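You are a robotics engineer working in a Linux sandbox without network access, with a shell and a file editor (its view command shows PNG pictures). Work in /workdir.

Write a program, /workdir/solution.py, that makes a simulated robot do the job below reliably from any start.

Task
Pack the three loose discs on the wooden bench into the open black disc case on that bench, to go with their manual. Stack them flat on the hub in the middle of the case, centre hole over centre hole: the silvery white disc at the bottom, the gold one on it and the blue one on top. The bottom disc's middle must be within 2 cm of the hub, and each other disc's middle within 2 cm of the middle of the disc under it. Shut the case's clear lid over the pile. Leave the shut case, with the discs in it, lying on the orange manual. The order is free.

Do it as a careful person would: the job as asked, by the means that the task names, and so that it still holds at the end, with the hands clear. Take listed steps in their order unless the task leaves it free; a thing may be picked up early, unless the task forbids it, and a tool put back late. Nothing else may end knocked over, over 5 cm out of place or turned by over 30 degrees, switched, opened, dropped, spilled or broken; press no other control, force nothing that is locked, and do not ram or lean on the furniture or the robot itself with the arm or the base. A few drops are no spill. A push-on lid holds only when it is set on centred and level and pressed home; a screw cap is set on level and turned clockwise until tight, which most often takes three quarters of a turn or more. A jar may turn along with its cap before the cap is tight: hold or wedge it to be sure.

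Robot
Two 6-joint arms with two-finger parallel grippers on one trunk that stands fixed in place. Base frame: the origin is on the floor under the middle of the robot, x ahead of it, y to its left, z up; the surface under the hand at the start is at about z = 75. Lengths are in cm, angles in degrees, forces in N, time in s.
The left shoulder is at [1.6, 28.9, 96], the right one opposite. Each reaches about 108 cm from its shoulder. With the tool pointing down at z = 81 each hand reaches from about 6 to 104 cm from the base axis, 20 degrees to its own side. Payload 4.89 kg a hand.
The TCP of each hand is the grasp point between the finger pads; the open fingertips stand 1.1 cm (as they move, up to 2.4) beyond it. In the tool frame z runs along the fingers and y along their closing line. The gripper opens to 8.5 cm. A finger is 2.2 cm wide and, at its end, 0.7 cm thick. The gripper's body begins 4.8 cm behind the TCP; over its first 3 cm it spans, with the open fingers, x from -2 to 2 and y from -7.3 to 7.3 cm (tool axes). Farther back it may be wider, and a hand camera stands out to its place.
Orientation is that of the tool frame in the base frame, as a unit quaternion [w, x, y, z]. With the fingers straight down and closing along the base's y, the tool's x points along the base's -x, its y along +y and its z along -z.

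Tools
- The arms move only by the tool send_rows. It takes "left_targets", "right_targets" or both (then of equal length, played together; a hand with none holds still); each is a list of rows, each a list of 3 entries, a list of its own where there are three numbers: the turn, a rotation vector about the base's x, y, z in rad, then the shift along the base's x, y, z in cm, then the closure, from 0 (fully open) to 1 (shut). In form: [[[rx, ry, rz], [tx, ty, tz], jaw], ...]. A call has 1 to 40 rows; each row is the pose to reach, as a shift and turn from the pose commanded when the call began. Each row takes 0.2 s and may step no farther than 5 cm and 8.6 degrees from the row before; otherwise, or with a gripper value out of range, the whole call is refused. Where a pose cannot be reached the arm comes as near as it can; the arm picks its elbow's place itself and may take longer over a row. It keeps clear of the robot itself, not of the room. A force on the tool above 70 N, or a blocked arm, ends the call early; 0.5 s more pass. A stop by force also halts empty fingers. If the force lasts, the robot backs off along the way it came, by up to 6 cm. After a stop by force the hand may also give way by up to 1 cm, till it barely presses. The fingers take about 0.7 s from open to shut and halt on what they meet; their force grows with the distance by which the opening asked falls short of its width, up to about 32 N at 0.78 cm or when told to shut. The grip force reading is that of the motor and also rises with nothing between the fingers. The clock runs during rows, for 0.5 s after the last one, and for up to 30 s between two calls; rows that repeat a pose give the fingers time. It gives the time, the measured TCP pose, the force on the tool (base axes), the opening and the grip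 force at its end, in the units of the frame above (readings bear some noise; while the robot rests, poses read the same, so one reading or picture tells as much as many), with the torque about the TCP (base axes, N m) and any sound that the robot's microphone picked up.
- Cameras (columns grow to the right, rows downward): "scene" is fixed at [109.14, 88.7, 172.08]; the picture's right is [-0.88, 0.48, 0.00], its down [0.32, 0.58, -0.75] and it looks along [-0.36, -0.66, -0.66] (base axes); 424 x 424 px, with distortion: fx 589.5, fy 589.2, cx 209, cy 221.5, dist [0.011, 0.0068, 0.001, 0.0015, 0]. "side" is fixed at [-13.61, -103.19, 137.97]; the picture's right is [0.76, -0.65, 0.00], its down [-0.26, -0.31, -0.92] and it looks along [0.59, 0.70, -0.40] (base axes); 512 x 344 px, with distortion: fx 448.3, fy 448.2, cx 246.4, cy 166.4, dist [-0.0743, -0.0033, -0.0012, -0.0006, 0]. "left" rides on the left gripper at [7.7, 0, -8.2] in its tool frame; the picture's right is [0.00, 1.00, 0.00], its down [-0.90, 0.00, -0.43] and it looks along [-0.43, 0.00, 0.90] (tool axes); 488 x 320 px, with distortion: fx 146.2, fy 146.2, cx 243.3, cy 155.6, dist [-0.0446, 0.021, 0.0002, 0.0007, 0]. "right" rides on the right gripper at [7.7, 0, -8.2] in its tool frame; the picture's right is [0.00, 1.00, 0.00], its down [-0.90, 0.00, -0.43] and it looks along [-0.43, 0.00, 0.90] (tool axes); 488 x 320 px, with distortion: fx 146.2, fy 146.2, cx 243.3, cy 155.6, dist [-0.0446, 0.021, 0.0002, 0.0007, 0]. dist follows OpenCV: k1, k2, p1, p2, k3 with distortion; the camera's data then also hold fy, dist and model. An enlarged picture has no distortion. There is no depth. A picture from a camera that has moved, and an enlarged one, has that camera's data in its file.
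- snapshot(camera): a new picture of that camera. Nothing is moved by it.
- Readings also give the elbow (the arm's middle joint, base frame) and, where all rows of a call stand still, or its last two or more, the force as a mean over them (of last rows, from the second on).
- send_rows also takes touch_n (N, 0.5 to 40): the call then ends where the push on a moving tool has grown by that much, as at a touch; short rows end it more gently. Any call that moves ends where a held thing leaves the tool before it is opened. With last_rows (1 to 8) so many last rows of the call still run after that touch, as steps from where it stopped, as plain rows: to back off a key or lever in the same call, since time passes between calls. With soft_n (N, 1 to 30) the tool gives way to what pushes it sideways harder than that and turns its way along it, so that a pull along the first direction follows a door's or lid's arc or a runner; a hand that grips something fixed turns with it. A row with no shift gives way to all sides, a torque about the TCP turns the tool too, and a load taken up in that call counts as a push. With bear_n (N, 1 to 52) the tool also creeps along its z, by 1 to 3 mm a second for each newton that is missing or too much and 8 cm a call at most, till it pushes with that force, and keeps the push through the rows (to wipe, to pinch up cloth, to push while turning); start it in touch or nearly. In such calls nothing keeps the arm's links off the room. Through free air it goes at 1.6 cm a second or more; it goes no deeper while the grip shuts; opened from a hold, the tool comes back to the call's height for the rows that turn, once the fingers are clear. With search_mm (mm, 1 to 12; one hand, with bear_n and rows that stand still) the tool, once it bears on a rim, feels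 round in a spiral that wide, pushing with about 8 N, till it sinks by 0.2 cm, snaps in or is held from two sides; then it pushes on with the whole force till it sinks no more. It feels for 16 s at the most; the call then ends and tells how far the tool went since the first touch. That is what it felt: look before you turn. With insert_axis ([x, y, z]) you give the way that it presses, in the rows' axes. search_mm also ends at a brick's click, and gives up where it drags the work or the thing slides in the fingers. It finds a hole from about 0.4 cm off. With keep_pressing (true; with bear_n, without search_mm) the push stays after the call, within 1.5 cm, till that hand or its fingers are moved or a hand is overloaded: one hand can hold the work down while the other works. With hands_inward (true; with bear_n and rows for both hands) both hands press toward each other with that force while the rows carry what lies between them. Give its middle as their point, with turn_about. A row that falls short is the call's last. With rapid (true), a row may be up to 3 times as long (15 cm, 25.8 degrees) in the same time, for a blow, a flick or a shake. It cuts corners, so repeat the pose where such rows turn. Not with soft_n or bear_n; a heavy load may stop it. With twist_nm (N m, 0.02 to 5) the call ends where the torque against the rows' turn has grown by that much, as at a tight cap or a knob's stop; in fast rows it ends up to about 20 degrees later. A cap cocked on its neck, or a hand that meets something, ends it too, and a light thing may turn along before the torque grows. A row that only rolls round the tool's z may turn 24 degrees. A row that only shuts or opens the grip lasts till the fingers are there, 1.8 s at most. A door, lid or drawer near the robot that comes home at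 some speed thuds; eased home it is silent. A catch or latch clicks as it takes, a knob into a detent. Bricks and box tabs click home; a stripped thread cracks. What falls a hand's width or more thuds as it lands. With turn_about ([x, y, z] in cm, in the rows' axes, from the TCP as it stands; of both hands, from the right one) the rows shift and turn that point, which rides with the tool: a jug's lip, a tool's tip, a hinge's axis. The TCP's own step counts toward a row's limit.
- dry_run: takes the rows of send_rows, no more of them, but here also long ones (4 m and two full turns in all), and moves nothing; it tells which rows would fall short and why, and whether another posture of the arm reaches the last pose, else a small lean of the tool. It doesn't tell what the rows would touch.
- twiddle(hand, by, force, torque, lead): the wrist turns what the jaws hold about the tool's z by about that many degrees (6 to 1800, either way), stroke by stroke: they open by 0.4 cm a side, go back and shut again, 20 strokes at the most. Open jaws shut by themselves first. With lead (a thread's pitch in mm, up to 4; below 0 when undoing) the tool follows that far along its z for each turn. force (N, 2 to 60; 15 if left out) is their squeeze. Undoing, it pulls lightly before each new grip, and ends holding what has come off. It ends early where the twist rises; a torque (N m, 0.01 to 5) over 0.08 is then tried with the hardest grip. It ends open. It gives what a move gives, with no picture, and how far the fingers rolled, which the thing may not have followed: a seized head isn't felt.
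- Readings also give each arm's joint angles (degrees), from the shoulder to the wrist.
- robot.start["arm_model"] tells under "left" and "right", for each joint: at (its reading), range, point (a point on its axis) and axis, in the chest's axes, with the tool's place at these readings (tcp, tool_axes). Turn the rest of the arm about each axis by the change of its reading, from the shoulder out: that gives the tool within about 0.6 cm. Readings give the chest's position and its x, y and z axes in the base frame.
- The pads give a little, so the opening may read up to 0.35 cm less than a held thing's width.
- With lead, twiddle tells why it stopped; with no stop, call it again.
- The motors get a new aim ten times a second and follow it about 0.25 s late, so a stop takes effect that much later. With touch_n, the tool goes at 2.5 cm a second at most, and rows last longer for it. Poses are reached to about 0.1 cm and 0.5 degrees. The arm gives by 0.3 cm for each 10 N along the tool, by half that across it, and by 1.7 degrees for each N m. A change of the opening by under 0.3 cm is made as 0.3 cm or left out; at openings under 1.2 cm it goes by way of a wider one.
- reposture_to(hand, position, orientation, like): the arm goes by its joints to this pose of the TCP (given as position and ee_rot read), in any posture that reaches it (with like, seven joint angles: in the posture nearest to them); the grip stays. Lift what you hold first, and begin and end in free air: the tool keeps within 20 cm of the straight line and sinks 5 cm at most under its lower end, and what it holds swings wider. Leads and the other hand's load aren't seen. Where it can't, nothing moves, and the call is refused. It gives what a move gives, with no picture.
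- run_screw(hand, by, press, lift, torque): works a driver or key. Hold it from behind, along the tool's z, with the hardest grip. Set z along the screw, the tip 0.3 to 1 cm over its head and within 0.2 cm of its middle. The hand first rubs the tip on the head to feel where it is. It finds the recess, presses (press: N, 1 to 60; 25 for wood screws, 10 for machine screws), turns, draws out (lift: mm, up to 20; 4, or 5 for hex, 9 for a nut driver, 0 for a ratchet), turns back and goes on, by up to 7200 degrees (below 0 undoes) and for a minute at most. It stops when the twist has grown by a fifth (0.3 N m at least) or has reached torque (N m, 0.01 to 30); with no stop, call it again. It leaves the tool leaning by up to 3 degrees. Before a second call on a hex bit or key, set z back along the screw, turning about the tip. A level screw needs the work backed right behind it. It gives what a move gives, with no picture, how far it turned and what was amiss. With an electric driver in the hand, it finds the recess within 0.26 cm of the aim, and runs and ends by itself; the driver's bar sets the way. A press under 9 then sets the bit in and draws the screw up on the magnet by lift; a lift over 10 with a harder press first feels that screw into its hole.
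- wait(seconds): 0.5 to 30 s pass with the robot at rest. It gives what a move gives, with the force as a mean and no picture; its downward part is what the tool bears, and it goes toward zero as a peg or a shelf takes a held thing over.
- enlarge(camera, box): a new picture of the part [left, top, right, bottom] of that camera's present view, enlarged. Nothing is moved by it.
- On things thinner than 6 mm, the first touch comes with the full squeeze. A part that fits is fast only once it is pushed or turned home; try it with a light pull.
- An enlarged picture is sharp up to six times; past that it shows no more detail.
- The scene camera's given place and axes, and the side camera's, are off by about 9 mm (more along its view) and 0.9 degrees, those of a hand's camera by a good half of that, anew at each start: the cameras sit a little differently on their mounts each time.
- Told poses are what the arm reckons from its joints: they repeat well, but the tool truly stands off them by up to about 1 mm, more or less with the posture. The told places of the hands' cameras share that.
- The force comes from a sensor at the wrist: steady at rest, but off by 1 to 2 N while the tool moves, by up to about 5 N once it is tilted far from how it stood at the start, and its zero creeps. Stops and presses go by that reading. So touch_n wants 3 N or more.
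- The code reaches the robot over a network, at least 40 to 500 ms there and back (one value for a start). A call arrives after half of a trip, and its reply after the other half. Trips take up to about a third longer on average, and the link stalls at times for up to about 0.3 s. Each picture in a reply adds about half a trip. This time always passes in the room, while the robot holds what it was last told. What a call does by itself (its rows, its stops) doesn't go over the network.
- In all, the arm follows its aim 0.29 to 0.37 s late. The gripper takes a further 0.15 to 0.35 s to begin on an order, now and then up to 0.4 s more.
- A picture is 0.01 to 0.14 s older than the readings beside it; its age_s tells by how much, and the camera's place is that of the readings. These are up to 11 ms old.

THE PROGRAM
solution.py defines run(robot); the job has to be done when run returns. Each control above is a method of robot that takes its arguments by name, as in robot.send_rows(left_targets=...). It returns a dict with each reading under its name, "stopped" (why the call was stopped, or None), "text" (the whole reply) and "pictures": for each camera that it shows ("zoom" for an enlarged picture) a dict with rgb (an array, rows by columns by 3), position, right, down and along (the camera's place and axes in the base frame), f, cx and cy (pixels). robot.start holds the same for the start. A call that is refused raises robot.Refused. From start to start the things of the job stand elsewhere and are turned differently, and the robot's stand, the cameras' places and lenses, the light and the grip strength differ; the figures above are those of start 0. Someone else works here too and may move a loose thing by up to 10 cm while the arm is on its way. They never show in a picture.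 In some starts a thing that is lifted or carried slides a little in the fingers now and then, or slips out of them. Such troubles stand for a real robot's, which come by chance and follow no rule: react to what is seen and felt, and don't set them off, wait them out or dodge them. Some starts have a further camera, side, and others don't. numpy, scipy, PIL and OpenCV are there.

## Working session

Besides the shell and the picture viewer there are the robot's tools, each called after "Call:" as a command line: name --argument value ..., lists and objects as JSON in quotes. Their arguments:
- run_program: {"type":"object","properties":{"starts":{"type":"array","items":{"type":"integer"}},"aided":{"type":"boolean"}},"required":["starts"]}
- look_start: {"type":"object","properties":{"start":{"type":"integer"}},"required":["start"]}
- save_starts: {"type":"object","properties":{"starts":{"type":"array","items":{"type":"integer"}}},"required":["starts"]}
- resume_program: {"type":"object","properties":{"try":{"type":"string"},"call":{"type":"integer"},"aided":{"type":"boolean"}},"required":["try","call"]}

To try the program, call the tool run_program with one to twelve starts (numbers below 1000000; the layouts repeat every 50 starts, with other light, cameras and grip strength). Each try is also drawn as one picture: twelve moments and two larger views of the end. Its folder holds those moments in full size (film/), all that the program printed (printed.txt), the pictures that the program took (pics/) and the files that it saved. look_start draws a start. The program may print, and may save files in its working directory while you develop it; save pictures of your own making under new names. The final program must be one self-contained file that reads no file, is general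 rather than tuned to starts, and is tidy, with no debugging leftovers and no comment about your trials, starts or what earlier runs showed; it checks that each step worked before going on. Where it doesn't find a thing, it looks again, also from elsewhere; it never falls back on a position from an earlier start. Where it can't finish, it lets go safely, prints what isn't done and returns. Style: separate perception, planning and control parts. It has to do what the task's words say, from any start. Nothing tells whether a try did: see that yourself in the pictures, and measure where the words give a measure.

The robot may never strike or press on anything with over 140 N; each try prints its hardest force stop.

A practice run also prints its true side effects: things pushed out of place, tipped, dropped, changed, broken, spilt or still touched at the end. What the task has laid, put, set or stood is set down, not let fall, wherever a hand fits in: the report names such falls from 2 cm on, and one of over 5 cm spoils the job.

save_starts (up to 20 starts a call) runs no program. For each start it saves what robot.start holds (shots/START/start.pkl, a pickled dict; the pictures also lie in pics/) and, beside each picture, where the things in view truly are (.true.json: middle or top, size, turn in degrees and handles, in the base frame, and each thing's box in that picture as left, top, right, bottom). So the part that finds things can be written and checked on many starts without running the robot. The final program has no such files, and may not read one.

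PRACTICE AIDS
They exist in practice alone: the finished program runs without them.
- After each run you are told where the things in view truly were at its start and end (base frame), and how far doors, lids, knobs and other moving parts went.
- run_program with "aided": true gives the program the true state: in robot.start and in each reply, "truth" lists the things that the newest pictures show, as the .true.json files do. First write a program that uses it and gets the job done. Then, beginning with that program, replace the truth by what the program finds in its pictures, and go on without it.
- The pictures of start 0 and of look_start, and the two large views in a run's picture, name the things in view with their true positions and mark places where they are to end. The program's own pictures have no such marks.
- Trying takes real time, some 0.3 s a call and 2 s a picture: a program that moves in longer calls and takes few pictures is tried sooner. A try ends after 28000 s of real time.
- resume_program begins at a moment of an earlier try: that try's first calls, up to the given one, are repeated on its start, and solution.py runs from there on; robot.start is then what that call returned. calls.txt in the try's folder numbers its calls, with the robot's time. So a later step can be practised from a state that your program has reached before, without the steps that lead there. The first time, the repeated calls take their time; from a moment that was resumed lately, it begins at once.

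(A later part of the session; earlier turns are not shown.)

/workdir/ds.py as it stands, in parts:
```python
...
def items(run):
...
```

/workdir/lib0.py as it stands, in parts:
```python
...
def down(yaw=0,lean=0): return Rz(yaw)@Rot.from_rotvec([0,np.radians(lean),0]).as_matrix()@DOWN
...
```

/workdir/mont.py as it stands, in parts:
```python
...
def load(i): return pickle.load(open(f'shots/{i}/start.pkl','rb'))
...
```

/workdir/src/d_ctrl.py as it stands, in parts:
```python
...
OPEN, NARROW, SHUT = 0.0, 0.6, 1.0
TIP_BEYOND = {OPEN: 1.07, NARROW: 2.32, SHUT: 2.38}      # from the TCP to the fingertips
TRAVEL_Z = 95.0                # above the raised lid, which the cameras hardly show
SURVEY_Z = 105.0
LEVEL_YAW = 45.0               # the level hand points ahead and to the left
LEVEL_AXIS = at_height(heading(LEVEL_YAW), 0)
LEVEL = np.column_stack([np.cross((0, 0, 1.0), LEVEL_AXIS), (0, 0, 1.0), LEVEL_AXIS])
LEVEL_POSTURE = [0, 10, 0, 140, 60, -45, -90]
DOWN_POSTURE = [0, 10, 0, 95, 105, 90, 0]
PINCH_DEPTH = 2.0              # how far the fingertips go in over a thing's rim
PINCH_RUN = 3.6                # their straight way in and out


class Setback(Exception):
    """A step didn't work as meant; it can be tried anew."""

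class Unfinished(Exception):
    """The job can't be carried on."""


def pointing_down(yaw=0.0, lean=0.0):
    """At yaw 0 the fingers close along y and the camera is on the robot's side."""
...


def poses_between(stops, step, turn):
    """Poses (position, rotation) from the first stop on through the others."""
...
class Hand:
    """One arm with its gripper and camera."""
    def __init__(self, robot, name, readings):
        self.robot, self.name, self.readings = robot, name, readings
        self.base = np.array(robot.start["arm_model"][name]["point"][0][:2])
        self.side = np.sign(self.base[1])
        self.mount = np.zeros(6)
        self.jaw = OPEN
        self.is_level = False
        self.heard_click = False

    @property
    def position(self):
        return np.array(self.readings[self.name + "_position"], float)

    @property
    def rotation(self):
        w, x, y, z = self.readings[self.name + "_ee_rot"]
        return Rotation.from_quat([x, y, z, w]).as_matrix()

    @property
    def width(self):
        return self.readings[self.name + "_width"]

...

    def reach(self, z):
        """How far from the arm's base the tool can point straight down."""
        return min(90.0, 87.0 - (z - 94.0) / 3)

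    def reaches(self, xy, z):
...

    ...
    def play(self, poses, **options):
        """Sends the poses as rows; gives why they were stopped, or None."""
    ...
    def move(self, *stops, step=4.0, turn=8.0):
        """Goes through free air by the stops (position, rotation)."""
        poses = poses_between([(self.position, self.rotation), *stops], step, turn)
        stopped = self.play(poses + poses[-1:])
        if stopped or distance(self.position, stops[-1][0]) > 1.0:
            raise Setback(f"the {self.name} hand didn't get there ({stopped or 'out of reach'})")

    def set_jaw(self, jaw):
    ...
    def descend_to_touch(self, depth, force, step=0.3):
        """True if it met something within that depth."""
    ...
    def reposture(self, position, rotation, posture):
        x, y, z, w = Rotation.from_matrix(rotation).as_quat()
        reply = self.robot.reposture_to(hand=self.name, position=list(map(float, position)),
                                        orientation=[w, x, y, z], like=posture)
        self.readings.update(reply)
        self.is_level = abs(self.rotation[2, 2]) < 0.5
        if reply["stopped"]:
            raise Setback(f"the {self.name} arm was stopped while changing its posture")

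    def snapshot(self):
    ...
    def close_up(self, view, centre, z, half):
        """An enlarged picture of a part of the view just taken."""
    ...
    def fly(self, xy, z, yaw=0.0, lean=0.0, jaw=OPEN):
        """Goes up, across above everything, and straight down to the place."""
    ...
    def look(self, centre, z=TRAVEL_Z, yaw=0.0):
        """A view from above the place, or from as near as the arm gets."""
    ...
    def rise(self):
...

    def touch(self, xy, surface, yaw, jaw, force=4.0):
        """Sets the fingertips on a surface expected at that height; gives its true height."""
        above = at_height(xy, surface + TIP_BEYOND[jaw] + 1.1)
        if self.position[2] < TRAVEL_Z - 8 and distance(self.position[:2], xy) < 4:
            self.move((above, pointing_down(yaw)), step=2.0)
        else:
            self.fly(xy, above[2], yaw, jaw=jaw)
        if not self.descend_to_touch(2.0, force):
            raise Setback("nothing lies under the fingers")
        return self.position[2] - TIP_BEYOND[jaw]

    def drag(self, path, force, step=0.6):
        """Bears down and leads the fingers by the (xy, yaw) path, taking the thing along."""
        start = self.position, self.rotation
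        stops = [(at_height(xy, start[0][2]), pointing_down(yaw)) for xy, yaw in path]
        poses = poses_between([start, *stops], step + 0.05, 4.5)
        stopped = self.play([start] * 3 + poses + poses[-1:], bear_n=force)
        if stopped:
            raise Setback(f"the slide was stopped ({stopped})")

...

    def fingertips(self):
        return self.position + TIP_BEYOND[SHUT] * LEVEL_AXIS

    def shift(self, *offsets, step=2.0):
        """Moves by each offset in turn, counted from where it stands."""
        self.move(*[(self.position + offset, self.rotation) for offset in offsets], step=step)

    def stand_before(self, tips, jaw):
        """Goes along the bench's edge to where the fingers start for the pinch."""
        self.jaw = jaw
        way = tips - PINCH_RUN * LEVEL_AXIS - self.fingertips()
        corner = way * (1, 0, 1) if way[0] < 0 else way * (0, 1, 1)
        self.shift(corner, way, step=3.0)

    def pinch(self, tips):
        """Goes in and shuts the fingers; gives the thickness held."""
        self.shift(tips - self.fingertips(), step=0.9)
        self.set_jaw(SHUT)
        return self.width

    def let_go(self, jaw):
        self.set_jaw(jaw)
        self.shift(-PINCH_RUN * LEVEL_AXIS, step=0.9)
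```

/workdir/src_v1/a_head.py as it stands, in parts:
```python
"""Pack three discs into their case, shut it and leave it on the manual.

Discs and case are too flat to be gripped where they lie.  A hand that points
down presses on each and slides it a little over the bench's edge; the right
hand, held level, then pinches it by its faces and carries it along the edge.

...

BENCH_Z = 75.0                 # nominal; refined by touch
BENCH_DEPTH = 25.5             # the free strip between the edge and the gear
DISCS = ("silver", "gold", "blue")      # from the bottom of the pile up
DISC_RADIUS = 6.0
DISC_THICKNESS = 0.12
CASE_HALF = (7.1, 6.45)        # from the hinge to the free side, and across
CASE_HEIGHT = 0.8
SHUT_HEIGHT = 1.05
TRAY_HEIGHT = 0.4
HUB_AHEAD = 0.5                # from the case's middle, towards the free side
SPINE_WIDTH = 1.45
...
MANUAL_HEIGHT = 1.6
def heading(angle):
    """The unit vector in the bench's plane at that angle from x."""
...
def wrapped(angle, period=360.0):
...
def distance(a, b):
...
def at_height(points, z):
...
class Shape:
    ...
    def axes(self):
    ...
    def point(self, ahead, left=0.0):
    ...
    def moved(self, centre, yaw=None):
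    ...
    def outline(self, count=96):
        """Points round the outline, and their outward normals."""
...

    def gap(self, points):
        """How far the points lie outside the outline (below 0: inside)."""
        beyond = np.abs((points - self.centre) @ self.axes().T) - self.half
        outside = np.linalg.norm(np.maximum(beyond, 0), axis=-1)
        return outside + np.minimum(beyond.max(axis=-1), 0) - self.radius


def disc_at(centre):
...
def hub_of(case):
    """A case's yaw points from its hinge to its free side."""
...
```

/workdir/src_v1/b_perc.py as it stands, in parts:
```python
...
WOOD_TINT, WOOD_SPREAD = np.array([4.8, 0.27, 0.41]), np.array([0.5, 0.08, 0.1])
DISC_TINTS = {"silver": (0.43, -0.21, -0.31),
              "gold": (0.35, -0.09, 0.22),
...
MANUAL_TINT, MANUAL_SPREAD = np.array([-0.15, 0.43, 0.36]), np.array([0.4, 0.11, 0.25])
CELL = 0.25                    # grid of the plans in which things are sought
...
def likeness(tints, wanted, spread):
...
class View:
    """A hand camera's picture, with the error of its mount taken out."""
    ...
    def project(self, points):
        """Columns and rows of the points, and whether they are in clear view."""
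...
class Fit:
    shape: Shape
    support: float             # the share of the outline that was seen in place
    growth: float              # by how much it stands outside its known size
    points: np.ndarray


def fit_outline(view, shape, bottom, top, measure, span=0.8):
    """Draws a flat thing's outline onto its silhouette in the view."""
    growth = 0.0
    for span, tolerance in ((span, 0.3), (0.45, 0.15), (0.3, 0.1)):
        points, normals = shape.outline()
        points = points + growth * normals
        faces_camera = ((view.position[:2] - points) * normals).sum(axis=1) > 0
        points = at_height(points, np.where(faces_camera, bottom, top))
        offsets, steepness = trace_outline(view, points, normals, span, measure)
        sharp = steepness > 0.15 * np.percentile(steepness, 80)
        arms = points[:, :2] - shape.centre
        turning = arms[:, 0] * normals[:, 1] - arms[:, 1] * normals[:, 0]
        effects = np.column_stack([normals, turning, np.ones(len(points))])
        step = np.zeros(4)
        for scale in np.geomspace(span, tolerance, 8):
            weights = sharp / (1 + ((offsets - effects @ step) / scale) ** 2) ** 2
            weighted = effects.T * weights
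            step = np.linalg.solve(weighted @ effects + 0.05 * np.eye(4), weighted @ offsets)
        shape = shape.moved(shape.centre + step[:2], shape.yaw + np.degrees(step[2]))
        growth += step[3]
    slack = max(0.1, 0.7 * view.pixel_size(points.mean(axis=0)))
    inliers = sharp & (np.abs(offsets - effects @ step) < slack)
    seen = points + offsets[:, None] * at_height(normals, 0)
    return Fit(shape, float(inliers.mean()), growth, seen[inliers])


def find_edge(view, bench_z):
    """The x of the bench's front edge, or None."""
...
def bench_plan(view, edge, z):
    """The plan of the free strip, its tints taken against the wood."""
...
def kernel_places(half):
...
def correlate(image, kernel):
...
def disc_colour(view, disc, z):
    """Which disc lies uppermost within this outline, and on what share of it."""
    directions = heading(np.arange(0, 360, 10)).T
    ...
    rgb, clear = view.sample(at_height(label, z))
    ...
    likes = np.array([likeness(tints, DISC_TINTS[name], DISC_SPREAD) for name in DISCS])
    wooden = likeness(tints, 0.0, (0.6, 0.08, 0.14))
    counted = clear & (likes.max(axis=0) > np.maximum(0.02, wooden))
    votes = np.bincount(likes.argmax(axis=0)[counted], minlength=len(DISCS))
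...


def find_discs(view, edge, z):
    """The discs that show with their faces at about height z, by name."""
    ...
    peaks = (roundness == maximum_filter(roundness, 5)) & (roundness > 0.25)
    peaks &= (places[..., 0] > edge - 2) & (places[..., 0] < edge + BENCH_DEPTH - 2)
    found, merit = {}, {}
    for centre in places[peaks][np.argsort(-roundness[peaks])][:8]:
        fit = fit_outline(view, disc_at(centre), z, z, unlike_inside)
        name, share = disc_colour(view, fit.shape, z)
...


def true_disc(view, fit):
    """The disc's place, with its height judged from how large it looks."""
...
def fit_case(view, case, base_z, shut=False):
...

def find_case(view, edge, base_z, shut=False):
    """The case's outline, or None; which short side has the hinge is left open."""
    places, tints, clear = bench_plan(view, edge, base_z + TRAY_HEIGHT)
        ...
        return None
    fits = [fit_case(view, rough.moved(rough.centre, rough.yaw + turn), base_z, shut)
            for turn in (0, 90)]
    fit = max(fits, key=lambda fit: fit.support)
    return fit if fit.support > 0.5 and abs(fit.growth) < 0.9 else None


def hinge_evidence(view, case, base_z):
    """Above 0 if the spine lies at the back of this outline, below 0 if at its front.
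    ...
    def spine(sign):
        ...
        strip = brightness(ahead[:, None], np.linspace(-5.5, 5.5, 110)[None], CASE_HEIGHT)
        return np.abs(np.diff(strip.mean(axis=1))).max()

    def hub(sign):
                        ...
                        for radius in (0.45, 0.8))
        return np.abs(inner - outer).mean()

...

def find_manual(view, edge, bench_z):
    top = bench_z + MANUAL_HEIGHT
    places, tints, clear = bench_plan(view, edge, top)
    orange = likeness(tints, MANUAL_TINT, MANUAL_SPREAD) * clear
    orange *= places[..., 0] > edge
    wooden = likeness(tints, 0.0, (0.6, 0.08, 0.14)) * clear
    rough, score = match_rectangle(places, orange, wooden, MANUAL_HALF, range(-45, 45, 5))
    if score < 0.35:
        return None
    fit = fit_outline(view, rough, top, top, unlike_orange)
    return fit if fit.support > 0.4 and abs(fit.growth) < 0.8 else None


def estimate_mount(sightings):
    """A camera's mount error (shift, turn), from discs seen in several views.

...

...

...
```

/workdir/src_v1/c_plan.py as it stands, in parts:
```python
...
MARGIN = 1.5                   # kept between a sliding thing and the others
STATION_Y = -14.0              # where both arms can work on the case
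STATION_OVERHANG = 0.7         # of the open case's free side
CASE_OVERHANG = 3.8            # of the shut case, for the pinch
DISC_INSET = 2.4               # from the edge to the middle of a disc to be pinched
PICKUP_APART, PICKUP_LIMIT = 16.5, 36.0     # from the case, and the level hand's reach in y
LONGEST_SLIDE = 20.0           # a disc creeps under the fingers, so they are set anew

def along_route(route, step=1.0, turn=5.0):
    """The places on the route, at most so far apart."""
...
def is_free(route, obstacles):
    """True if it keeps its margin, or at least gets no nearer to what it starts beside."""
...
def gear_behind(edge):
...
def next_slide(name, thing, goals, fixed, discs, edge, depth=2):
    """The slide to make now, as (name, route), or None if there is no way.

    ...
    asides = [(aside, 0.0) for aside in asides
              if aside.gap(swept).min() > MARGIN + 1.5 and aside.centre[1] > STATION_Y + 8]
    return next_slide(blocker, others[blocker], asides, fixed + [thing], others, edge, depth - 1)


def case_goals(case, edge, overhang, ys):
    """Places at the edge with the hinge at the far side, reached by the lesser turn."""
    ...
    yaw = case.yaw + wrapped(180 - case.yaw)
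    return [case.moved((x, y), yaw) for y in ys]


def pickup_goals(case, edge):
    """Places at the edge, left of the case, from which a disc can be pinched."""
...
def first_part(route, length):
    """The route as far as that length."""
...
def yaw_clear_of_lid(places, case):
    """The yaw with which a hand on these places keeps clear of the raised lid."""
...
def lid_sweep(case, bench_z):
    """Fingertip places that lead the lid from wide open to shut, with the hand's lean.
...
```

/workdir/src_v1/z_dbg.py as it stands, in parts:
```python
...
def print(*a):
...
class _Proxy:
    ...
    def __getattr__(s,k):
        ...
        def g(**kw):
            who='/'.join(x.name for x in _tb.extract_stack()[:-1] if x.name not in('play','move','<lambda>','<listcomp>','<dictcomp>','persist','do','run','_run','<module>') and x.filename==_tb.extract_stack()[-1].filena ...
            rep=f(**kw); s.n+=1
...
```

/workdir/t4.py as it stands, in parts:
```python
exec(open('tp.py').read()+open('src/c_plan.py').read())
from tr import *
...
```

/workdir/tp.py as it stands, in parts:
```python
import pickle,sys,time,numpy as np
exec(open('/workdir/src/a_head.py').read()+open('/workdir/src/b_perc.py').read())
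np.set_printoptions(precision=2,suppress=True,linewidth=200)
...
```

View /workdir/m.png

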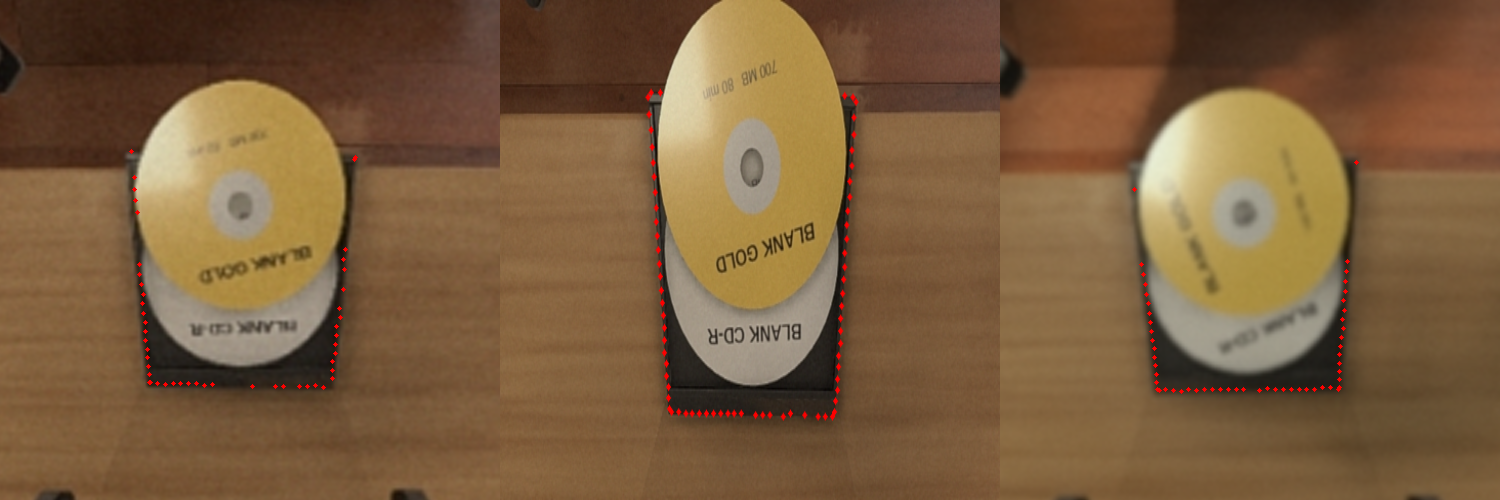

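```bash
cd /workdir; python3 - <<'E'
def sub(p,a,b):
    s=open(p).read(); assert s.count(a)==1,(p,a,s.count(a)); open(p,'w').write(s.replace(a,b))
p='src/a_head.py'
sub(p,'''down presses on each and slides it a little over the bench's edge; the right
hand, held level, then pinches it by its faces and carries it along the edge.''','''down presses on each and slides it a little over the bench's edge; the other
hand, held level, then pinches it by its faces and carries it along the edge.''')
sub(p,"# nominal; refined by touch","# as told; checked by touch")
p='src/b_perc.py'
sub(p,'''    support: float             # the share of the outline that was seen in place
    growth: float              # by how much it stands outside its known size
    points: np.ndarray
''','''    support: float             # the share of the outline that was seen in place
    in_view: float             # the share of it that the camera could see
    growth: float              # by how much it stands outside its known size
    points: np.ndarray

    def merit(self):
        return self.support - 0.5 * abs(self.growth)

    def confirms(self, shape):
        """True if what shows of the thing is where that outline has it."""
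        return (self.support > max(0.62 * self.in_view, 0.2) and abs(self.growth) < 0.6
                and distance(self.shape.centre, shape.centre) < 0.7)
''')
sub(p,'''    return Fit(shape, float(inliers.mean()), growth, seen[inliers])
''','''    in_view = view.project(points)[2].mean()
    return Fit(shape, float(inliers.mean()), float(in_view), growth, seen[inliers])
''')
sub(p,'''def find_discs(view, edge, z):''','''def fit_disc(view, disc, z):
    return fit_outline(view, disc, z, z, unlike_inside)


def find_discs(view, edge, z):''')
sub(p,"fit = fit_outline(view, disc_at(centre), z, z, unlike_inside)","fit = fit_disc(view, disc_at(centre), z)")
sub(p,'''    peaks &= (places[..., 0] > edge - 2) & (places[..., 0] < edge + BENCH_DEPTH - 2)
''','''    peaks &= (places[..., 0] > edge - 2) & (places[..., 0] < edge + BENCH_DEPTH - 2)
    peaks &= np.abs(places[..., 1] - view.position[1]) < 34
''')
sub(p,'''def find_case(view, edge, base_z, shut=False):
''','''def fit_case_either_way(view, case, base_z, shut):
    """The case is nearly square, so its outline is also tried crosswise."""
    return max((fit_case(view, case.moved(case.centre, case.yaw + turn), base_z, shut)
                for turn in (0, 90)), key=Fit.merit)


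def find_case(view, edge, base_z, shut=False):
''')
sub(p,'''    fits = [fit_case(view, rough.moved(rough.centre, rough.yaw + turn), base_z, shut)
            for turn in (0, 90)]
    fit = max(fits, key=lambda fit: fit.support)
    return fit if fit.support > 0.5 and abs(fit.growth) < 0.9 else None
''','''    fit = fit_case_either_way(view, rough, base_z, shut)
    return fit if fit.support > 0.4 and abs(fit.growth) < 0.9 else None
''')
sub(p,"return np.abs(np.diff(strip.mean(axis=1))).max()","return np.abs(np.diff(strip.mean(axis=1))).max() + 1e-4")
sub(p,"return np.abs(inner - outer).mean()","return np.abs(inner - outer).mean() + 1e-4")
sub(p,'''def find_manual(view, edge, bench_z):
    top = bench_z + MANUAL_HEIGHT
    places, tints, clear = bench_plan(view, edge, top)
    orange = likeness(tints, MANUAL_TINT, MANUAL_SPREAD) * clear
    orange *= places[..., 0] > edge
    wooden = likeness(tints, 0.0, (0.6, 0.08, 0.14)) * clear
    rough, score''','''def orange_and_wood(view, edge, z):
    """Where on the bench the manual's cover shows, and where bare wood."""
    places, tints, clear = bench_plan(view, edge, z)
    clear &= places[..., 0] > edge
    return (places, likeness(tints, MANUAL_TINT, MANUAL_SPREAD) * clear,
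            likeness(tints, 0.0, BARE_SPREAD) * clear)


def find_manual(view, edge, bench_z):
    top = bench_z + MANUAL_HEIGHT
    places, orange, wooden = orange_and_wood(view, edge, top)
    rough, score''')
sub(p,'''def estimate_mount(sightings):''','''def track_manual(view, edge, bench_z, manual):
    """The manual while the case hides it: as near its last place as what shows allows."""
    places, orange, wooden = orange_and_wood(view, edge, bench_z + MANUAL_HEIGHT)
    within = manual.moved((0, 0)).gap(kernel_places(10.0)) < 0
    scores = correlate(orange - wooden, within) * CELL ** 2
    scores -= 3.0 * np.linalg.norm(places - manual.centre, axis=-1)
    return manual.moved(places[np.unravel_index(scores.argmax(), scores.shape)])


def estimate_mount(sightings):''')
sub(p,"    wooden = likeness(tints, 0.0, (0.6, 0.08, 0.14))\n","    wooden = likeness(tints, 0.0, BARE_SPREAD)\n")
sub(p,'''DISC_TINTS = {''','''BARE_SPREAD = np.array([0.6, 0.08, 0.14])       # of the wood within one picture
DISC_TINTS = {''')
sub('src/a_head.py','''    def gap(self, points):''','''    def front(self):
        """Its least x: how near it comes to the robot."""
        return self.centre[0] - np.abs(self.axes()[:, 0]) @ self.half - self.radius

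    def gap(self, points):''')
sub('src/c_plan.py',"STATION_Y = -14.0              # where both arms can work on the case\n","STATION_YS = (-14, -12, -16, -10, -8, -6)       # where both arms can work on the case\n")
sub('src/c_plan.py',"aside.centre[1] > STATION_Y + 8]","aside.centre[1] > max(STATION_YS)]")
sub('src/c_plan.py','''def case_goals(case, edge, overhang, ys):''','''def case_goals(case, edge, overhang):''')
sub('src/c_plan.py',"for y in ys]","for y in STATION_YS]")

p='src/d_ctrl.py'
sub(p,'''LEVEL_YAW = 45.0               # the level hand points ahead and to the left
LEVEL_AXIS = at_height(heading(LEVEL_YAW), 0)
LEVEL = np.column_stack([np.cross((0, 0, 1.0), LEVEL_AXIS), (0, 0, 1.0), LEVEL_AXIS])
''','''LEVEL_YAW = 45.0               # a level hand points ahead and towards the other side
''')
sub(p,'''        self.mount = np.zeros(6)
''','''        self.level_axis = at_height(heading(-LEVEL_YAW * self.side), 0)
        closing = np.array([0, 0, -self.side])      # keeps the camera off the bench
        self.level = np.column_stack([np.cross(closing, self.level_axis), closing, self.level_axis])
        self.mount = np.zeros(6)
''')
sub(p,'''        self.is_level = False
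        self.heard_click = False
''','''        self.heard_click = False
        self.trail = []        # the way that a pinched thing has been carried
''')
sub(p,'''    def reach(self, z):''','''    @property
    def is_level(self):
        return abs(self.rotation[2, 2]) < 0.5

    def reach(self, z):''')
sub(p,"        self.is_level = abs(self.rotation[2, 2]) < 0.5\n","")
sub(p,"self.play(poses + poses[-1:])\n        if stopped or","self.play(poses + 2 * poses[-1:])\n        if stopped or")
s=open(p).read()
a=s.index("    def touch(self, xy"); b=s.index("    def drag(self")
s=s[:a]+'''    def sink(self, z):
        self.move((at_height(self.position[:2], z), self.rotation))

    def touch(self, surface, slack=0.0):
        """Sets the fingertips on a surface at that height, or up to `slack` lower.

        Gives its true height."""
        self.sink(surface + TIP_BEYOND[self.jaw] + 1.1)
        if not self.descend_to_touch(2.0 + slack, 4.0):
            raise Setback("nothing lies under the fingers")
        return self.position[2] - TIP_BEYOND[self.jaw]

'''+s[b:]
a=s.index("    def fingertips(self)")
s=s[:a]+'''    def fingertips(self):
        return self.position + TIP_BEYOND[SHUT] * self.level_axis

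    def shift(self, *offsets, step=2.0):
        """Moves by each offset in turn, counted from where it stands."""
        self.move(*[(self.position + offset, self.level) for offset in offsets], step=step)

    def stand_before(self, tips, jaw):
        """Goes along the bench's edge to where the fingers start for the pinch."""
        self.jaw = jaw
        way = tips - PINCH_RUN * self.level_axis - self.fingertips()
        corner = way * (1, 0, 1) if way[0] < 0 else way * (0, 1, 1)
        if np.linalg.norm(way) > 0.3:
            self.shift(corner, way, step=3.0)

    def pinch(self, tips):
        """Goes in and shuts the fingers; gives the thickness held."""
        self.shift(tips - self.fingertips(), step=0.9)
        self.set_jaw(SHUT)
        self.trail = []
        return self.width

    def holds(self):
        return self.jaw == SHUT and self.width > LEAST_HELD

    def carry(self, offset, step=2.0):
        self.trail.append(self.position)
        self.shift(np.asarray(offset, float), step=step)
        if not self.holds():
            raise Setback(f"the {self.name} hand has lost its hold")

    def put_back(self):
        """Takes what it holds back by the way it came."""
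        while self.trail:
            way = self.trail.pop() - self.position
            self.shift(way, step=2.0 if np.linalg.norm(way) > 4 else 0.5)

    def let_go(self, jaw):
        """Draws the fingers out; empty ones stay shut, as a fallen thing may lie under them."""
        if self.holds():
            self.set_jaw(jaw)
        self.shift(-PINCH_RUN * self.level_axis, step=0.9)


'''
s=s.replace('''PINCH_RUN = 3.6                # their straight way in and out
''','''PINCH_RUN = 3.6                # their straight way in and out
LEAST_HELD = 0.04              # shut fingers that read less are empty
''')
open(p,'w').write(s)
E
cat > src/e_task.py <<'E'
# ------------------------------------------------------------ the job

ROUNDS = 70                    # of looking and acting, for the whole job
SETBACKS = 6                   # in a row, before the job is given up
DISC_JAW, CASE_JAW = 0.75, 0.65         # openings of the level hand round each
DISC_LIFT, CASE_LIFT = 1.5, MANUAL_HEIGHT + 0.7
WAITING_Y = {"left": 10.0, "right": -16.5}      # of a level hand, beside the case
LID_PAUSES = (90.5, 86.0, 82.0)         # heights for a look on the way down beside the lid
LAY_SHORT = 3.9                # a disc is laid this far before the hub, clear of the fingers
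LAY_PROUD = 3.3                # the case is laid this far out over the manual's front
SEATED = 0.17                  # a disc within this of the hub lies inside the tray's walls
CREEP = 1.12                   # the fingers go this much farther than the disc under them


class Job:
    """What is known of the bench, and the steps; each one looks before it acts."""

    def __init__(self, robot):
        self.robot = robot
        readings = dict(robot.start)
        self.left, self.right = Hand(robot, "left", readings), Hand(robot, "right", readings)
        self.bench_z = BENCH_Z
        self.edge = self.case = self.manual = None
        self.case_view = None          # the latest close-up of the case
        self.loose = {}
        self.packed = []
        self.surveyed = self.lid_shut = self.shelved = False

    def do(self):
        """Repeats whichever step is due, till the job is done or seems hopeless."""
        setbacks = 0
        for _ in range(ROUNDS):
            try:
                self.next_step()
                setbacks = 0
            except (Setback, self.robot.Refused) as setback:
                print(f"Setback: {setback}")
                setbacks += 1
                self.clear_hands()
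            if self.shelved or setbacks == SETBACKS:
                break
        self.clear_hands()

    def next_step(self):
        if not self.surveyed:
            return self.survey()
        hand = self.review_case()
        if self.lid_shut:
            return self.shelve(hand)
        self.check_pile()
        if len(self.packed) < len(DISCS):
            return self.pack(DISCS[len(self.packed)])
        return self.shut_lid()

    def undone(self):
        parts = [f"the {name} disc isn't packed" for name in DISCS if name not in self.packed]
        parts += ["the lid isn't shut"] * (not self.lid_shut)
        return parts + ["the case isn't laid on the manual"] * (not self.shelved)

    # The arms' places.

    def other(self, hand):
        return self.right if hand is self.left else self.left

    def clear_hands(self):
        """Sets down what is held and takes both hands off the things."""
        for hand in (self.left, self.right):
            for action in (self.set_down, self.withdraw):
                try:
                    action(hand)
                except (Setback, self.robot.Refused) as setback:
                    print(f"While clearing the hands: {setback}")

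    def set_down(self, hand):
        if hand.is_level and hand.holds():
            try:
                hand.put_back()
            except Setback:
                if hand.holds():
                    hand.descend_to_touch(max(hand.position[2] - self.bench_z - 0.15, 0.01), 3.0)

    def withdraw(self, hand):
        if not hand.is_level:
            hand.rise()
        elif hand.holds() or hand.fingertips()[0] > self.edge - 4.0:
            hand.let_go(0.7)

    def waiting_place(self, hand):
        return np.array([self.edge - 1.8, WAITING_Y[hand.name], self.bench_z + 0.6])

    def park(self, hand):
        if hand.is_level:
            hand.stand_before(self.waiting_place(hand), hand.jaw)
        else:
            hand.fly(np.array([self.edge - 2, 45 * hand.side]), SURVEY_Z)

    def turn_down(self, hand):
        if hand.is_level:
            self.park(hand)
            if abs(self.other(hand).position[1]) < 40:
                self.park(self.other(hand))
            hand.shift(np.array([0, 0, 100 - hand.position[2]]), step=4.0)
            hand.reposture((55, 45 * hand.side, 100), pointing_down(), DOWN_POSTURE)

    def turn_level(self, hand):
        """Brings the hand in front of the bench's edge; the other one points down."""
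        self.turn_down(self.other(hand))
        if not hand.is_level:
            self.park(self.other(hand))
            hand.fly(np.array([50.0, 25 * hand.side]), 108)
            hand.reposture((42, 15 * hand.side, 102), hand.level, LEVEL_POSTURE)
        if hand.position[2] > self.bench_z + 5:
            hand.jaw = DISC_JAW
            place = self.waiting_place(hand) - (PINCH_RUN + TIP_BEYOND[SHUT]) * hand.level_axis
            hand.move((at_height(place[:2], hand.position[2]), hand.level), (place, hand.level))
        return hand

    def use(self, hand):
        """Makes the hand ready to work pointing down, with the other out of its way."""
        self.turn_down(hand)
        self.park(self.other(hand))
        return hand

    def presser(self, places):
        """The hand that is to look at a thing, or slide it, by these places."""
        def fitness(hand):
            return all(hand.reaches(place.centre, TRAVEL_Z) for place in places), not hand.is_level

        return self.use(max((self.left, self.right), key=fitness))

    # Looking.

    def survey(self):
        """Finds the edge and the things, and learns how the hand cameras sit."""
        hands = self.left, self.right
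        edges = [find_edge(hand.snapshot(), self.bench_z) for hand in hands]
        edges = [edge for edge in edges if edge is not None] or [self.left.position[0]]
        self.edge = float(np.mean(edges))
        wide = {hand: hand.look(np.array([self.edge + 8, 24 * hand.side]), SURVEY_Z)
                for hand in hands}
        self.measure_edge(wide.values())
        for hand in hands:
            self.calibrate(self.use(hand), wide[hand])
        wide = [View(wide[hand].lens, hand.mount) for hand in hands]
        self.measure_edge(wide)
        manual = find_manual(wide[1], self.edge, self.bench_z)
        self.manual = manual.shape if manual else self.locate_manual(self.right)
        case = self.spot_case(wide[1])
        self.locate_case(self.right, case.shape.centre if case else None)
        for name in DISCS:
            if name not in self.loose:
                self.locate_disc(self.use(self.left), name)
        self.surveyed = True

    def measure_edge(self, views):
        edges = [edge for edge in (find_edge(view, self.bench_z) for view in views) if edge]
        if not edges or np.ptp(edges) > 3:
            raise Setback("the bench's edge doesn't show")
        self.edge = float(np.mean(edges))

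    def calibrate(self, hand, wide):
        """Views the nearest disc with the wrist turned to both sides."""
        hand.mount = np.zeros(6)
        views = [View(wide.lens, hand.mount)]
        self.spot_discs(views[0])
        if not self.loose:
            self.locate_disc(hand, DISCS[0])
        disc = min(self.loose.values(), key=lambda disc: distance(disc.centre, hand.position[:2]))
        views += [hand.look(disc.centre, z, yaw) for yaw, z in ((-75, 98), (0, 95), (75, 98))]
        sightings = [(view, fit) for view in views for fit in self.spot_discs(view).values()]
        if len(sightings) < 3:
            raise Setback("too few discs show to check the camera")
        hand.mount = estimate_mount(sightings)
        for view in views:
            self.spot_discs(View(view.lens, hand.mount))

    def spot_discs(self, view):
        """The unpacked discs that show in the view; notes their places."""
        found = find_discs(view, self.edge, self.bench_z + DISC_THICKNESS)
        found = {name: fit for name, fit in found.items() if name not in self.packed}
        self.loose.update({name: fit.shape for name, fit in found.items()})
        return found

    def on_manual(self):
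        return self.case is not None and self.manual.gap(self.case.centre) < -0.5

    def case_base(self):
        return self.bench_z + MANUAL_HEIGHT * self.on_manual()

    def pile_top(self):
        if self.lid_shut:
            return self.case_base() + SHUT_HEIGHT
        return self.case_base() + TRAY_HEIGHT + DISC_THICKNESS * len(self.packed)

    def spot_case(self, view):
        """The case's outline, sought both where it was last and all over the view."""
        fits = [find_case(view, self.edge, self.case_base(), self.lid_shut)]
        if self.case is not None:
            fits.append(fit_case(view, self.case, self.case_base(), self.lid_shut))
        return max((fit for fit in fits if fit and fit.support > 0.4), key=Fit.merit, default=None)

    def search(self, hand, what, spot, guess):
        """A view from right above the thing, and its fit; sweeps the bench if need be."""
        looks = [(guess, TRAVEL_Z)] if guess is not None else []
        looks += [(np.array([self.edge + inset, y * hand.side]), SURVEY_Z)
                  for inset, y in ((8, 10), (10, -15), (8, 45), (12, 25))]
        for centre, z in looks:
            view = hand.look(centre, z)
            fit = spot(view)
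            if fit and (z != TRAVEL_Z or distance(fit.shape.centre, centre) > 3.5):
                view = hand.look(fit.shape.centre)
                fit = spot(view)
            if fit:
                return view, fit
        raise Setback(f"{what} doesn't show")

    def locate_disc(self, hand, name):
        guess = self.loose[name].centre if name in self.loose else None
        view, fit = self.search(hand, f"the {name} disc",
                                lambda view: self.spot_discs(view).get(name), guess)
        self.loose[name] = true_disc(view, fit)
        return self.loose[name]

    def locate_manual(self, hand):
        guess = self.manual.centre if self.manual else None
        _, fit = self.search(hand, "the manual",
                             lambda view: find_manual(view, self.edge, self.bench_z), guess)
        return fit.shape

    def locate_case(self, hand, guess):
        """Measures the case in a close-up, from other sides too if its hinge isn't clear."""
        view, fit = self.search(hand, "the case", self.spot_case, guess)
        self.spot_discs(view)
        for yaw in (0, 70, -70):
            if yaw:
                view = hand.look(fit.shape.centre, TRAVEL_Z, yaw)
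            self.case_view = hand.close_up(view, fit.shape.centre, self.case_base(), 11.5)
            fit = fit_case_either_way(self.case_view, fit.shape, self.case_base(), self.lid_shut)
            evidence = hinge_evidence(self.case_view, fit.shape, self.case_base())
            print("DBG case", evidence, fit.support, fit.growth, fit.shape.centre, fit.shape.yaw)
            if self.case is not None:
                evidence += np.cos(np.radians(fit.shape.yaw - self.case.yaw))
            if fit.support > 0.5 and abs(evidence) > 2.0:
                yaw = wrapped(fit.shape.yaw + 180 * (evidence < 0))
                self.case = fit.shape.moved(fit.shape.centre, yaw)
                return self.case
        raise Setback("it isn't clear how the case lies")

    def review_case(self):
        """Looks at the case from right above it; gives the hand that did."""
        for _ in range(2):
            hand, base = self.presser([self.case]), self.case_base()
            self.locate_case(hand, self.case.centre)
            if base == self.case_base() and hand.reaches(self.case.centre, TRAVEL_Z):
                break
        return hand

    def check_pile(self):
        """The disc packed last counts as loose again if it doesn't show on the hub."""
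        covered = any(self.case.gap(disc.centre) < DISC_RADIUS for disc in self.loose.values())
        if self.packed and not covered:
            fit = find_discs(self.case_view, self.edge, self.pile_top()).get(self.packed[-1])
            if fit is None or distance(fit.shape.centre, hub_of(self.case)) > 0.6:
                print("DBG unpacked", fit and fit.shape.centre)
                self.loose[self.packed.pop()] = disc_at(hub_of(self.case))

    # Sliding.

    def slide_towards(self, name, thing, goals):
        """Makes one slide: of the thing, or of a disc that is in its way."""
        fixed = [gear_behind(self.edge), self.manual] + [self.case] * (name != "case")
        discs = {other: disc for other, disc in self.loose.items()
                 if self.case.gap(disc.centre) > DISC_RADIUS - 1.5 or other == name}
        slide = next_slide(name, thing, goals, fixed, discs, self.edge)
        if slide is None:
            raise Setback(f"there is no free way for the {name}")
        mover, route = slide
        if mover == "case":
            self.slide_case(route)
        elif mover == name or self.still_there(mover):
            self.slide_disc(mover, route)
            if mover != name:
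                self.still_there(mover)

    def still_there(self, name):
        before = self.loose[name]
        return distance(self.locate_disc(self.presser([before]), name).centre, before.centre) < 0.7

    def press_disc(self, hand, name, xy, yaw, jaw, face):
        """Sets the fingers on the disc, and looks whether it is still under them."""
        hand.fly(xy, TRAVEL_Z, yaw, jaw=jaw)
        face = hand.touch(face, slack=0.3)
        fit = fit_disc(hand.snapshot(), self.loose[name], face)
        print("DBG press disc", face, fit.support, fit.in_view, fit.growth, distance(fit.shape.centre, self.loose[name].centre))
        if not fit.confirms(self.loose[name]):
            raise Setback(f"the {name} disc has moved")
        return face

    def slide_disc(self, name, route):
        places = first_part(route, LONGEST_SLIDE)
        hand = self.presser(places)
        yaw = yaw_clear_of_lid(places[::3] + places[-1:], self.case)
        start, end = places[0].centre, places[-1].centre
        stretch = CREEP if distance(start, end) < 5 else 1.0
        grip = start + (start - end) * 0.08
        expected = self.bench_z + DISC_THICKNESS
        face = self.press_disc(hand, name, grip, yaw, NARROW, expected)
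        if abs(face - expected) > 0.3 and self.case.gap(start) > DISC_RADIUS:
            self.bench_z = face - DISC_THICKNESS
        self.loose[name] = places[-1]
        hand.drag([(grip + stretch * (place.centre - start), yaw) for place in places[1:]], 6.0)

    def confirm_case(self, hand, base):
        fit = fit_case(hand.snapshot(), self.case, base, self.lid_shut)
        print("DBG confirm", hand.position[2], base, fit.support, fit.in_view, fit.growth, distance(fit.shape.centre, self.case.centre))
        if not fit.confirms(self.case):
            raise Setback("the case has moved")

    def slide_case(self, route, force=6.0):
        """Presses on both sides of the hub, the camera away from the lid."""
        places = along_route(route, 0.6, 4.0)
        hand = self.presser(places)
        yaw = float(np.clip(wrapped(self.case.yaw - 180), -145, 145))
        hand.fly(hub_of(self.case), TRAVEL_Z, yaw)
        for z in () if self.lid_shut else LID_PAUSES:
            hand.sink(z)
            self.confirm_case(hand, self.case_base())
        astride = not self.on_manual() and self.manual.gap(self.case.outline()[0]).min() < 0
        slack = MANUAL_HEIGHT * astride
        error = hand.touch(self.pile_top() + slack, slack) - self.pile_top()
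        print("DBG case top error", error)
        if not astride:
            self.confirm_case(hand, self.case_base())
            if abs(error) > 0.7:
                raise Setback("the fingers didn't come down in the case")
        self.case = places[-1]
        hand.drag([(hub_of(place), yaw + place.yaw - places[0].yaw) for place in places[1:]], force)

    def suits_arms(self, case):
        return (self.left.reaches(case.centre + (1, 0), TRAVEL_Z + 3)
                and min(STATION_YS) - 1.5 < case.centre[1] < max(STATION_YS) + 1.5)

    def at_station(self, overhang, slack, turn):
        """True if the case lies at the edge, between the arms, with its hinge at the far side."""
        front = self.case.point(CASE_HALF[0])
        return (abs(self.edge - front[0] - overhang) < slack
                and abs(wrapped(self.case.yaw - 180)) < turn and self.suits_arms(self.case))

    def slide_to_station(self, overhang):
        goals = case_goals(self.case, self.edge, overhang)
        self.slide_towards("case", self.case, [(goal, 2 * abs(goal.centre[1] - STATION_YS[0]))
                                               for goal in goals if self.suits_arms(goal)])

    # Packing a disc.

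    def pack(self, name):
        if self.case.gap(self.loose[name].centre) < 0:
            self.seat(name)
        elif not self.at_station(STATION_OVERHANG + 0.2, 0.9, 6):
            self.slide_to_station(STATION_OVERHANG)
        else:
            self.turn_level(self.right)
            if self.bring_to_edge(name):
                self.carry_disc(name)

    def can_pinch(self, disc, slack):
        return (abs(disc.centre[0] - self.edge - DISC_INSET) < slack
                and self.case.centre[1] + PICKUP_APART - 3 < disc.centre[1] < PICKUP_LIMIT + 4)

    def bring_to_edge(self, name):
        for _ in range(8):
            disc = self.locate_disc(self.presser([self.loose[name]]), name)
            if self.can_pinch(disc, 0.5):
                return True
            if self.case.gap(disc.centre) < 0:
                return False
            self.slide_towards(name, disc, pickup_goals(self.case, self.edge))
        raise Setback(f"the {name} disc doesn't come to the edge")

    def carry_disc(self, name):
        """Pinches the disc at the edge and lays it on the front of the case."""
        def grip_on(disc):
            x = min(disc.front() + PINCH_DEPTH, self.edge - 1.25)
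            return np.array([x, disc.centre[1], self.bench_z + 0.15])

        hand = self.turn_level(self.right)
        hand.stand_before(grip_on(self.loose[name]), DISC_JAW)
        before, disc = self.loose[name], self.locate_disc(self.left, name)
        if distance(before.centre, disc.centre) > 0.5:
            raise Setback(f"the {name} disc has moved")
        if not LEAST_HELD < hand.pinch(grip_on(disc)) < 0.4:
            raise Setback(f"the fingers haven't got the {name} disc")
        hand.carry((0, 0, DISC_LIFT), step=0.5)
        self.locate_case(self.left, self.case.centre)
        if not self.at_station(STATION_OVERHANG + 0.2, 1.2, 10):
            raise Setback("the case has moved")
        spot = self.case.point(HUB_AHEAD + LAY_SHORT)
        hand.carry(at_height(spot - disc.centre, 0))
        held = find_discs(self.left.snapshot(), self.edge, self.bench_z + DISC_LIFT).get(name)
        if held is None:
            raise Setback(f"the {name} disc doesn't show in the fingers")
        correction = spot - held.shape.centre
        print("DBG disc correction", correction)
        room = min(self.edge, self.case.point(CASE_HALF[0])[0]) - 1.1 - hand.fingertips()[0]
        correction[0] = np.clip(correction[0], -1.0, room)
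        self.loose[name] = disc_at(spot)
        hand.carry(at_height(correction, 0), step=0.5)
        hand.carry((0, 0, self.bench_z + CASE_HEIGHT + 0.15 - hand.position[2]), step=0.5)
        hand.let_go(0.8)

    def seat(self, name):
        """Counts the disc as packed if it lies on the hub; if not, slides it there."""
        fit = find_discs(self.case_view, self.edge, self.pile_top() + DISC_THICKNESS).get(name)
        if fit is None:
            self.locate_disc(self.presser([self.case]), name)
            return
        disc = self.loose[name] = true_disc(self.case_view, fit)
        miss = hub_of(self.case) - disc.centre
        print("DBG seat", self.case.axes() @ miss, fit.growth, fit.support)
        if np.abs(self.case.axes() @ miss).max() < SEATED:
            self.packed.append(name)
            del self.loose[name]
            return
        hand, yaw = self.presser([self.case]), wrapped(self.case.yaw - 180)
        rim = self.bench_z + CASE_HEIGHT + DISC_THICKNESS
        self.press_disc(hand, name, disc.centre, yaw, OPEN, rim)
        way = miss * (CREEP + 0.25 / np.linalg.norm(miss))
        self.loose[name] = disc_at(hub_of(self.case))
        hand.drag([(disc.centre + way, yaw)], 4.0, step=0.3)

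    # Shutting the lid.

    def shut_lid(self):
        if not self.at_station(STATION_OVERHANG, 2.0, 15):
            self.slide_to_station(STATION_OVERHANG)
            return
        hand, yaw = self.use(self.left), wrapped(self.case.yaw - 180)
        sweep = [(tip, pointing_down(yaw, lean), lean)
                 for tip, lean in lid_sweep(self.case, self.bench_z)]
        poses = [(tip - TIP_BEYOND[SHUT] * rotation[:, 2], rotation) for tip, rotation, _ in sweep]
        hand.fly(poses[0][0][:2], poses[0][0][2], yaw, sweep[0][2], jaw=SHUT)
        hand.heard_click = False
        hand.move(*poses[1:-2])
        hand.play(poses_between(poses[-3:], 0.6, 8.0), touch_n=15)
        hand.descend_to_touch(1.0, 8.0, step=0.2)
        proud = hand.position[2] - TIP_BEYOND[SHUT] - self.bench_z - SHUT_HEIGHT
        print("DBG lid", proud, hand.heard_click)
        self.lid_shut = hand.heard_click or abs(proud) < 0.1
        if not self.lid_shut:
            raise Setback("the lid hasn't caught")

    # Laying the case on the manual.

    def shelve(self, hand):
        if self.on_manual():
            self.centre_on_manual(hand)
        elif not self.at_station(CASE_OVERHANG, 0.6, 5):
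            self.slide_to_station(CASE_OVERHANG)
        else:
            self.turn_level(self.left)
            self.manual = self.locate_manual(self.right)
            if self.manual.front() > self.edge + 0.5 or self.manual.centre[1] < -MANUAL_LIMIT:
                self.fetch_manual()
            else:
                self.carry_case()

    def fetch_manual(self):
        """Draws the manual as near as the level hand needs it."""
        x, y = self.manual.centre
        goal = self.manual.moved((x - max(self.manual.front() - self.edge + 0.5, 0),
                                  max(y, 1 - MANUAL_LIMIT)))
        if not is_free([self.manual, goal], [self.case]):
            raise Setback("there is no free way for the manual")
        self.right.fly(self.manual.centre, TRAVEL_Z)
        top = self.right.touch(self.bench_z + MANUAL_HEIGHT)
        if not fit_manual(self.right.snapshot(), self.manual, top).confirms(self.manual):
            raise Setback("the manual has moved")
        self.manual = goal
        self.right.drag([(goal.centre, 0.0)], 6.0)

    def carry_case(self):
        """Pinches the case by its near left corner and sets it on the manual."""
        def grip_on(case):
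            corner = case.point(CASE_HALF[0] - PINCH_DEPTH, PINCH_DEPTH - CASE_HALF[1])
            return at_height(corner, self.bench_z + 0.6)

        hand = self.left
        hand.stand_before(grip_on(self.case), CASE_JAW)
        before, case = self.case, self.locate_case(self.right, self.case.centre)
        if distance(before.centre, case.centre) > 0.7 or not self.at_station(CASE_OVERHANG, 0.9, 7):
            raise Setback("the case has moved")
        if not 0.7 < hand.pinch(grip_on(case)) < 1.6:
            raise Setback("the fingers haven't got the case")
        hand.carry((0, 0, CASE_LIFT), step=0.5)
        spot = np.array([self.manual.front() - LAY_PROUD + CASE_HALF[0], self.manual.centre[1]])
        self.right.fly(self.manual.centre + (3, 0), TRAVEL_Z + 3)
        hand.carry(at_height(spot - case.centre, 0))
        view = self.right.snapshot()
        manual = track_manual(view, self.edge, self.bench_z, self.manual)
        held = find_case(view, self.edge, self.bench_z + CASE_LIFT, shut=True)
        print("DBG over manual", manual.centre - self.manual.centre, held and (held.shape.centre - spot, held.support, held.growth))
        if distance(manual.centre, self.manual.centre) > 1.5:
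            self.manual = manual
            raise Setback("the manual has moved")
        if held is not None and 0.6 < distance(held.shape.centre, spot) < 4:
            correction = np.minimum(spot - held.shape.centre, (0.3, np.inf))
            hand.carry(at_height(correction, 0), step=0.5)
        if not hand.descend_to_touch(1.2, 3.0, step=0.2):
            raise Setback("nothing lies under the case")
        self.case = case.moved(spot)
        hand.let_go(0.7)

    def centre_on_manual(self, hand):
        """Counts the job as done if the case covers the manual; if not, slides it there."""
        manual = track_manual(hand.snapshot(), self.edge, self.bench_z, self.manual)
        print("DBG track", manual.centre - self.manual.centre, self.case.centre - self.manual.centre)
        if distance(manual.centre, self.manual.centre) > 1.0:
            self.manual = manual
        elif distance(self.case.centre, self.manual.centre) < 0.8:
            self.shelved = True
        else:
            square = self.case.yaw + wrapped(self.manual.yaw - self.case.yaw, 90)
            self.slide_case([self.case, self.case.moved(self.manual.centre, square)], force=4.0)


def run(robot):
    job = Job(robot)
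    job.do()
    if job.shelved:
        print("The discs are in the shut case, which lies on the manual.")
    else:
        print(f"Not done: {'; '.join(job.undone())}.")
E
python3 - <<'E'
def sub(p,a,b):
    s=open(p).read(); assert s.count(a)==1,(p,a,s.count(a)); open(p,'w').write(s.replace(a,b))
sub('src/b_perc.py','''def find_manual(view, edge, bench_z):''','''def fit_manual(view, manual, top):
    return fit_outline(view, manual, top, top, unlike_orange)


def find_manual(view, edge, bench_z):''')
sub('src/b_perc.py',"    fit = fit_outline(view, rough, top, top, unlike_orange)\n","    fit = fit_manual(view, rough, top)\n")
sub('src/d_ctrl.py','''class Unfinished(Exception):
    """The job can't be carried on."""


''','')
sub('src/c_plan.py',"PICKUP_APART, PICKUP_LIMIT = 16.5, 36.0     # from the case, and the level hand's reach in y\n","PICKUP_APART = 16.5            # between the middles of that disc and the case\nPICKUP_LIMIT, MANUAL_LIMIT = 36.0, 52.0         # how far to the side a level hand gets\n")
sub('src/z_dbg.py',"'persist','do',","'next_step','do',")
E
bash mk.sh; python3 - <<'E'
import json,glob,collections
c=collections.defaultdict(list)
for i in range(40):
    for f in glob.glob(f'shots/{i}/pics/*.true.json')+glob.glob(f'shots/{i}/*.true.json'):
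        T=json.load(open(f)); T=T if isinstance(T,list) else T.get('things',T)
        m=[t for t in T if t['name']=='manual']
        if m: c[tuple(m[0].get('centre',m[0].get('middle'))[:2])].append(i); break
print(dict(c))
E
```

```text
{(60.7, -45.0): [0, 2, 3, 4, 6, 7, 10, 13, 19, 21, 25, 29, 31, 33, 37, 38], (55.7, -50.0): [1, 14], (65.7, -45.0): [5, 12, 26, 35], (55.7, -40.0): [8, 24, 34], (65.7, -50.0): [9], (60.7, -50.0): [11, 15, 18, 22, 30, 36], (65.7, -40.0): [16, 20, 23], (60.7, -40.0): [17, 32, 39], (55.7, -45.0): [27, 28]}
```

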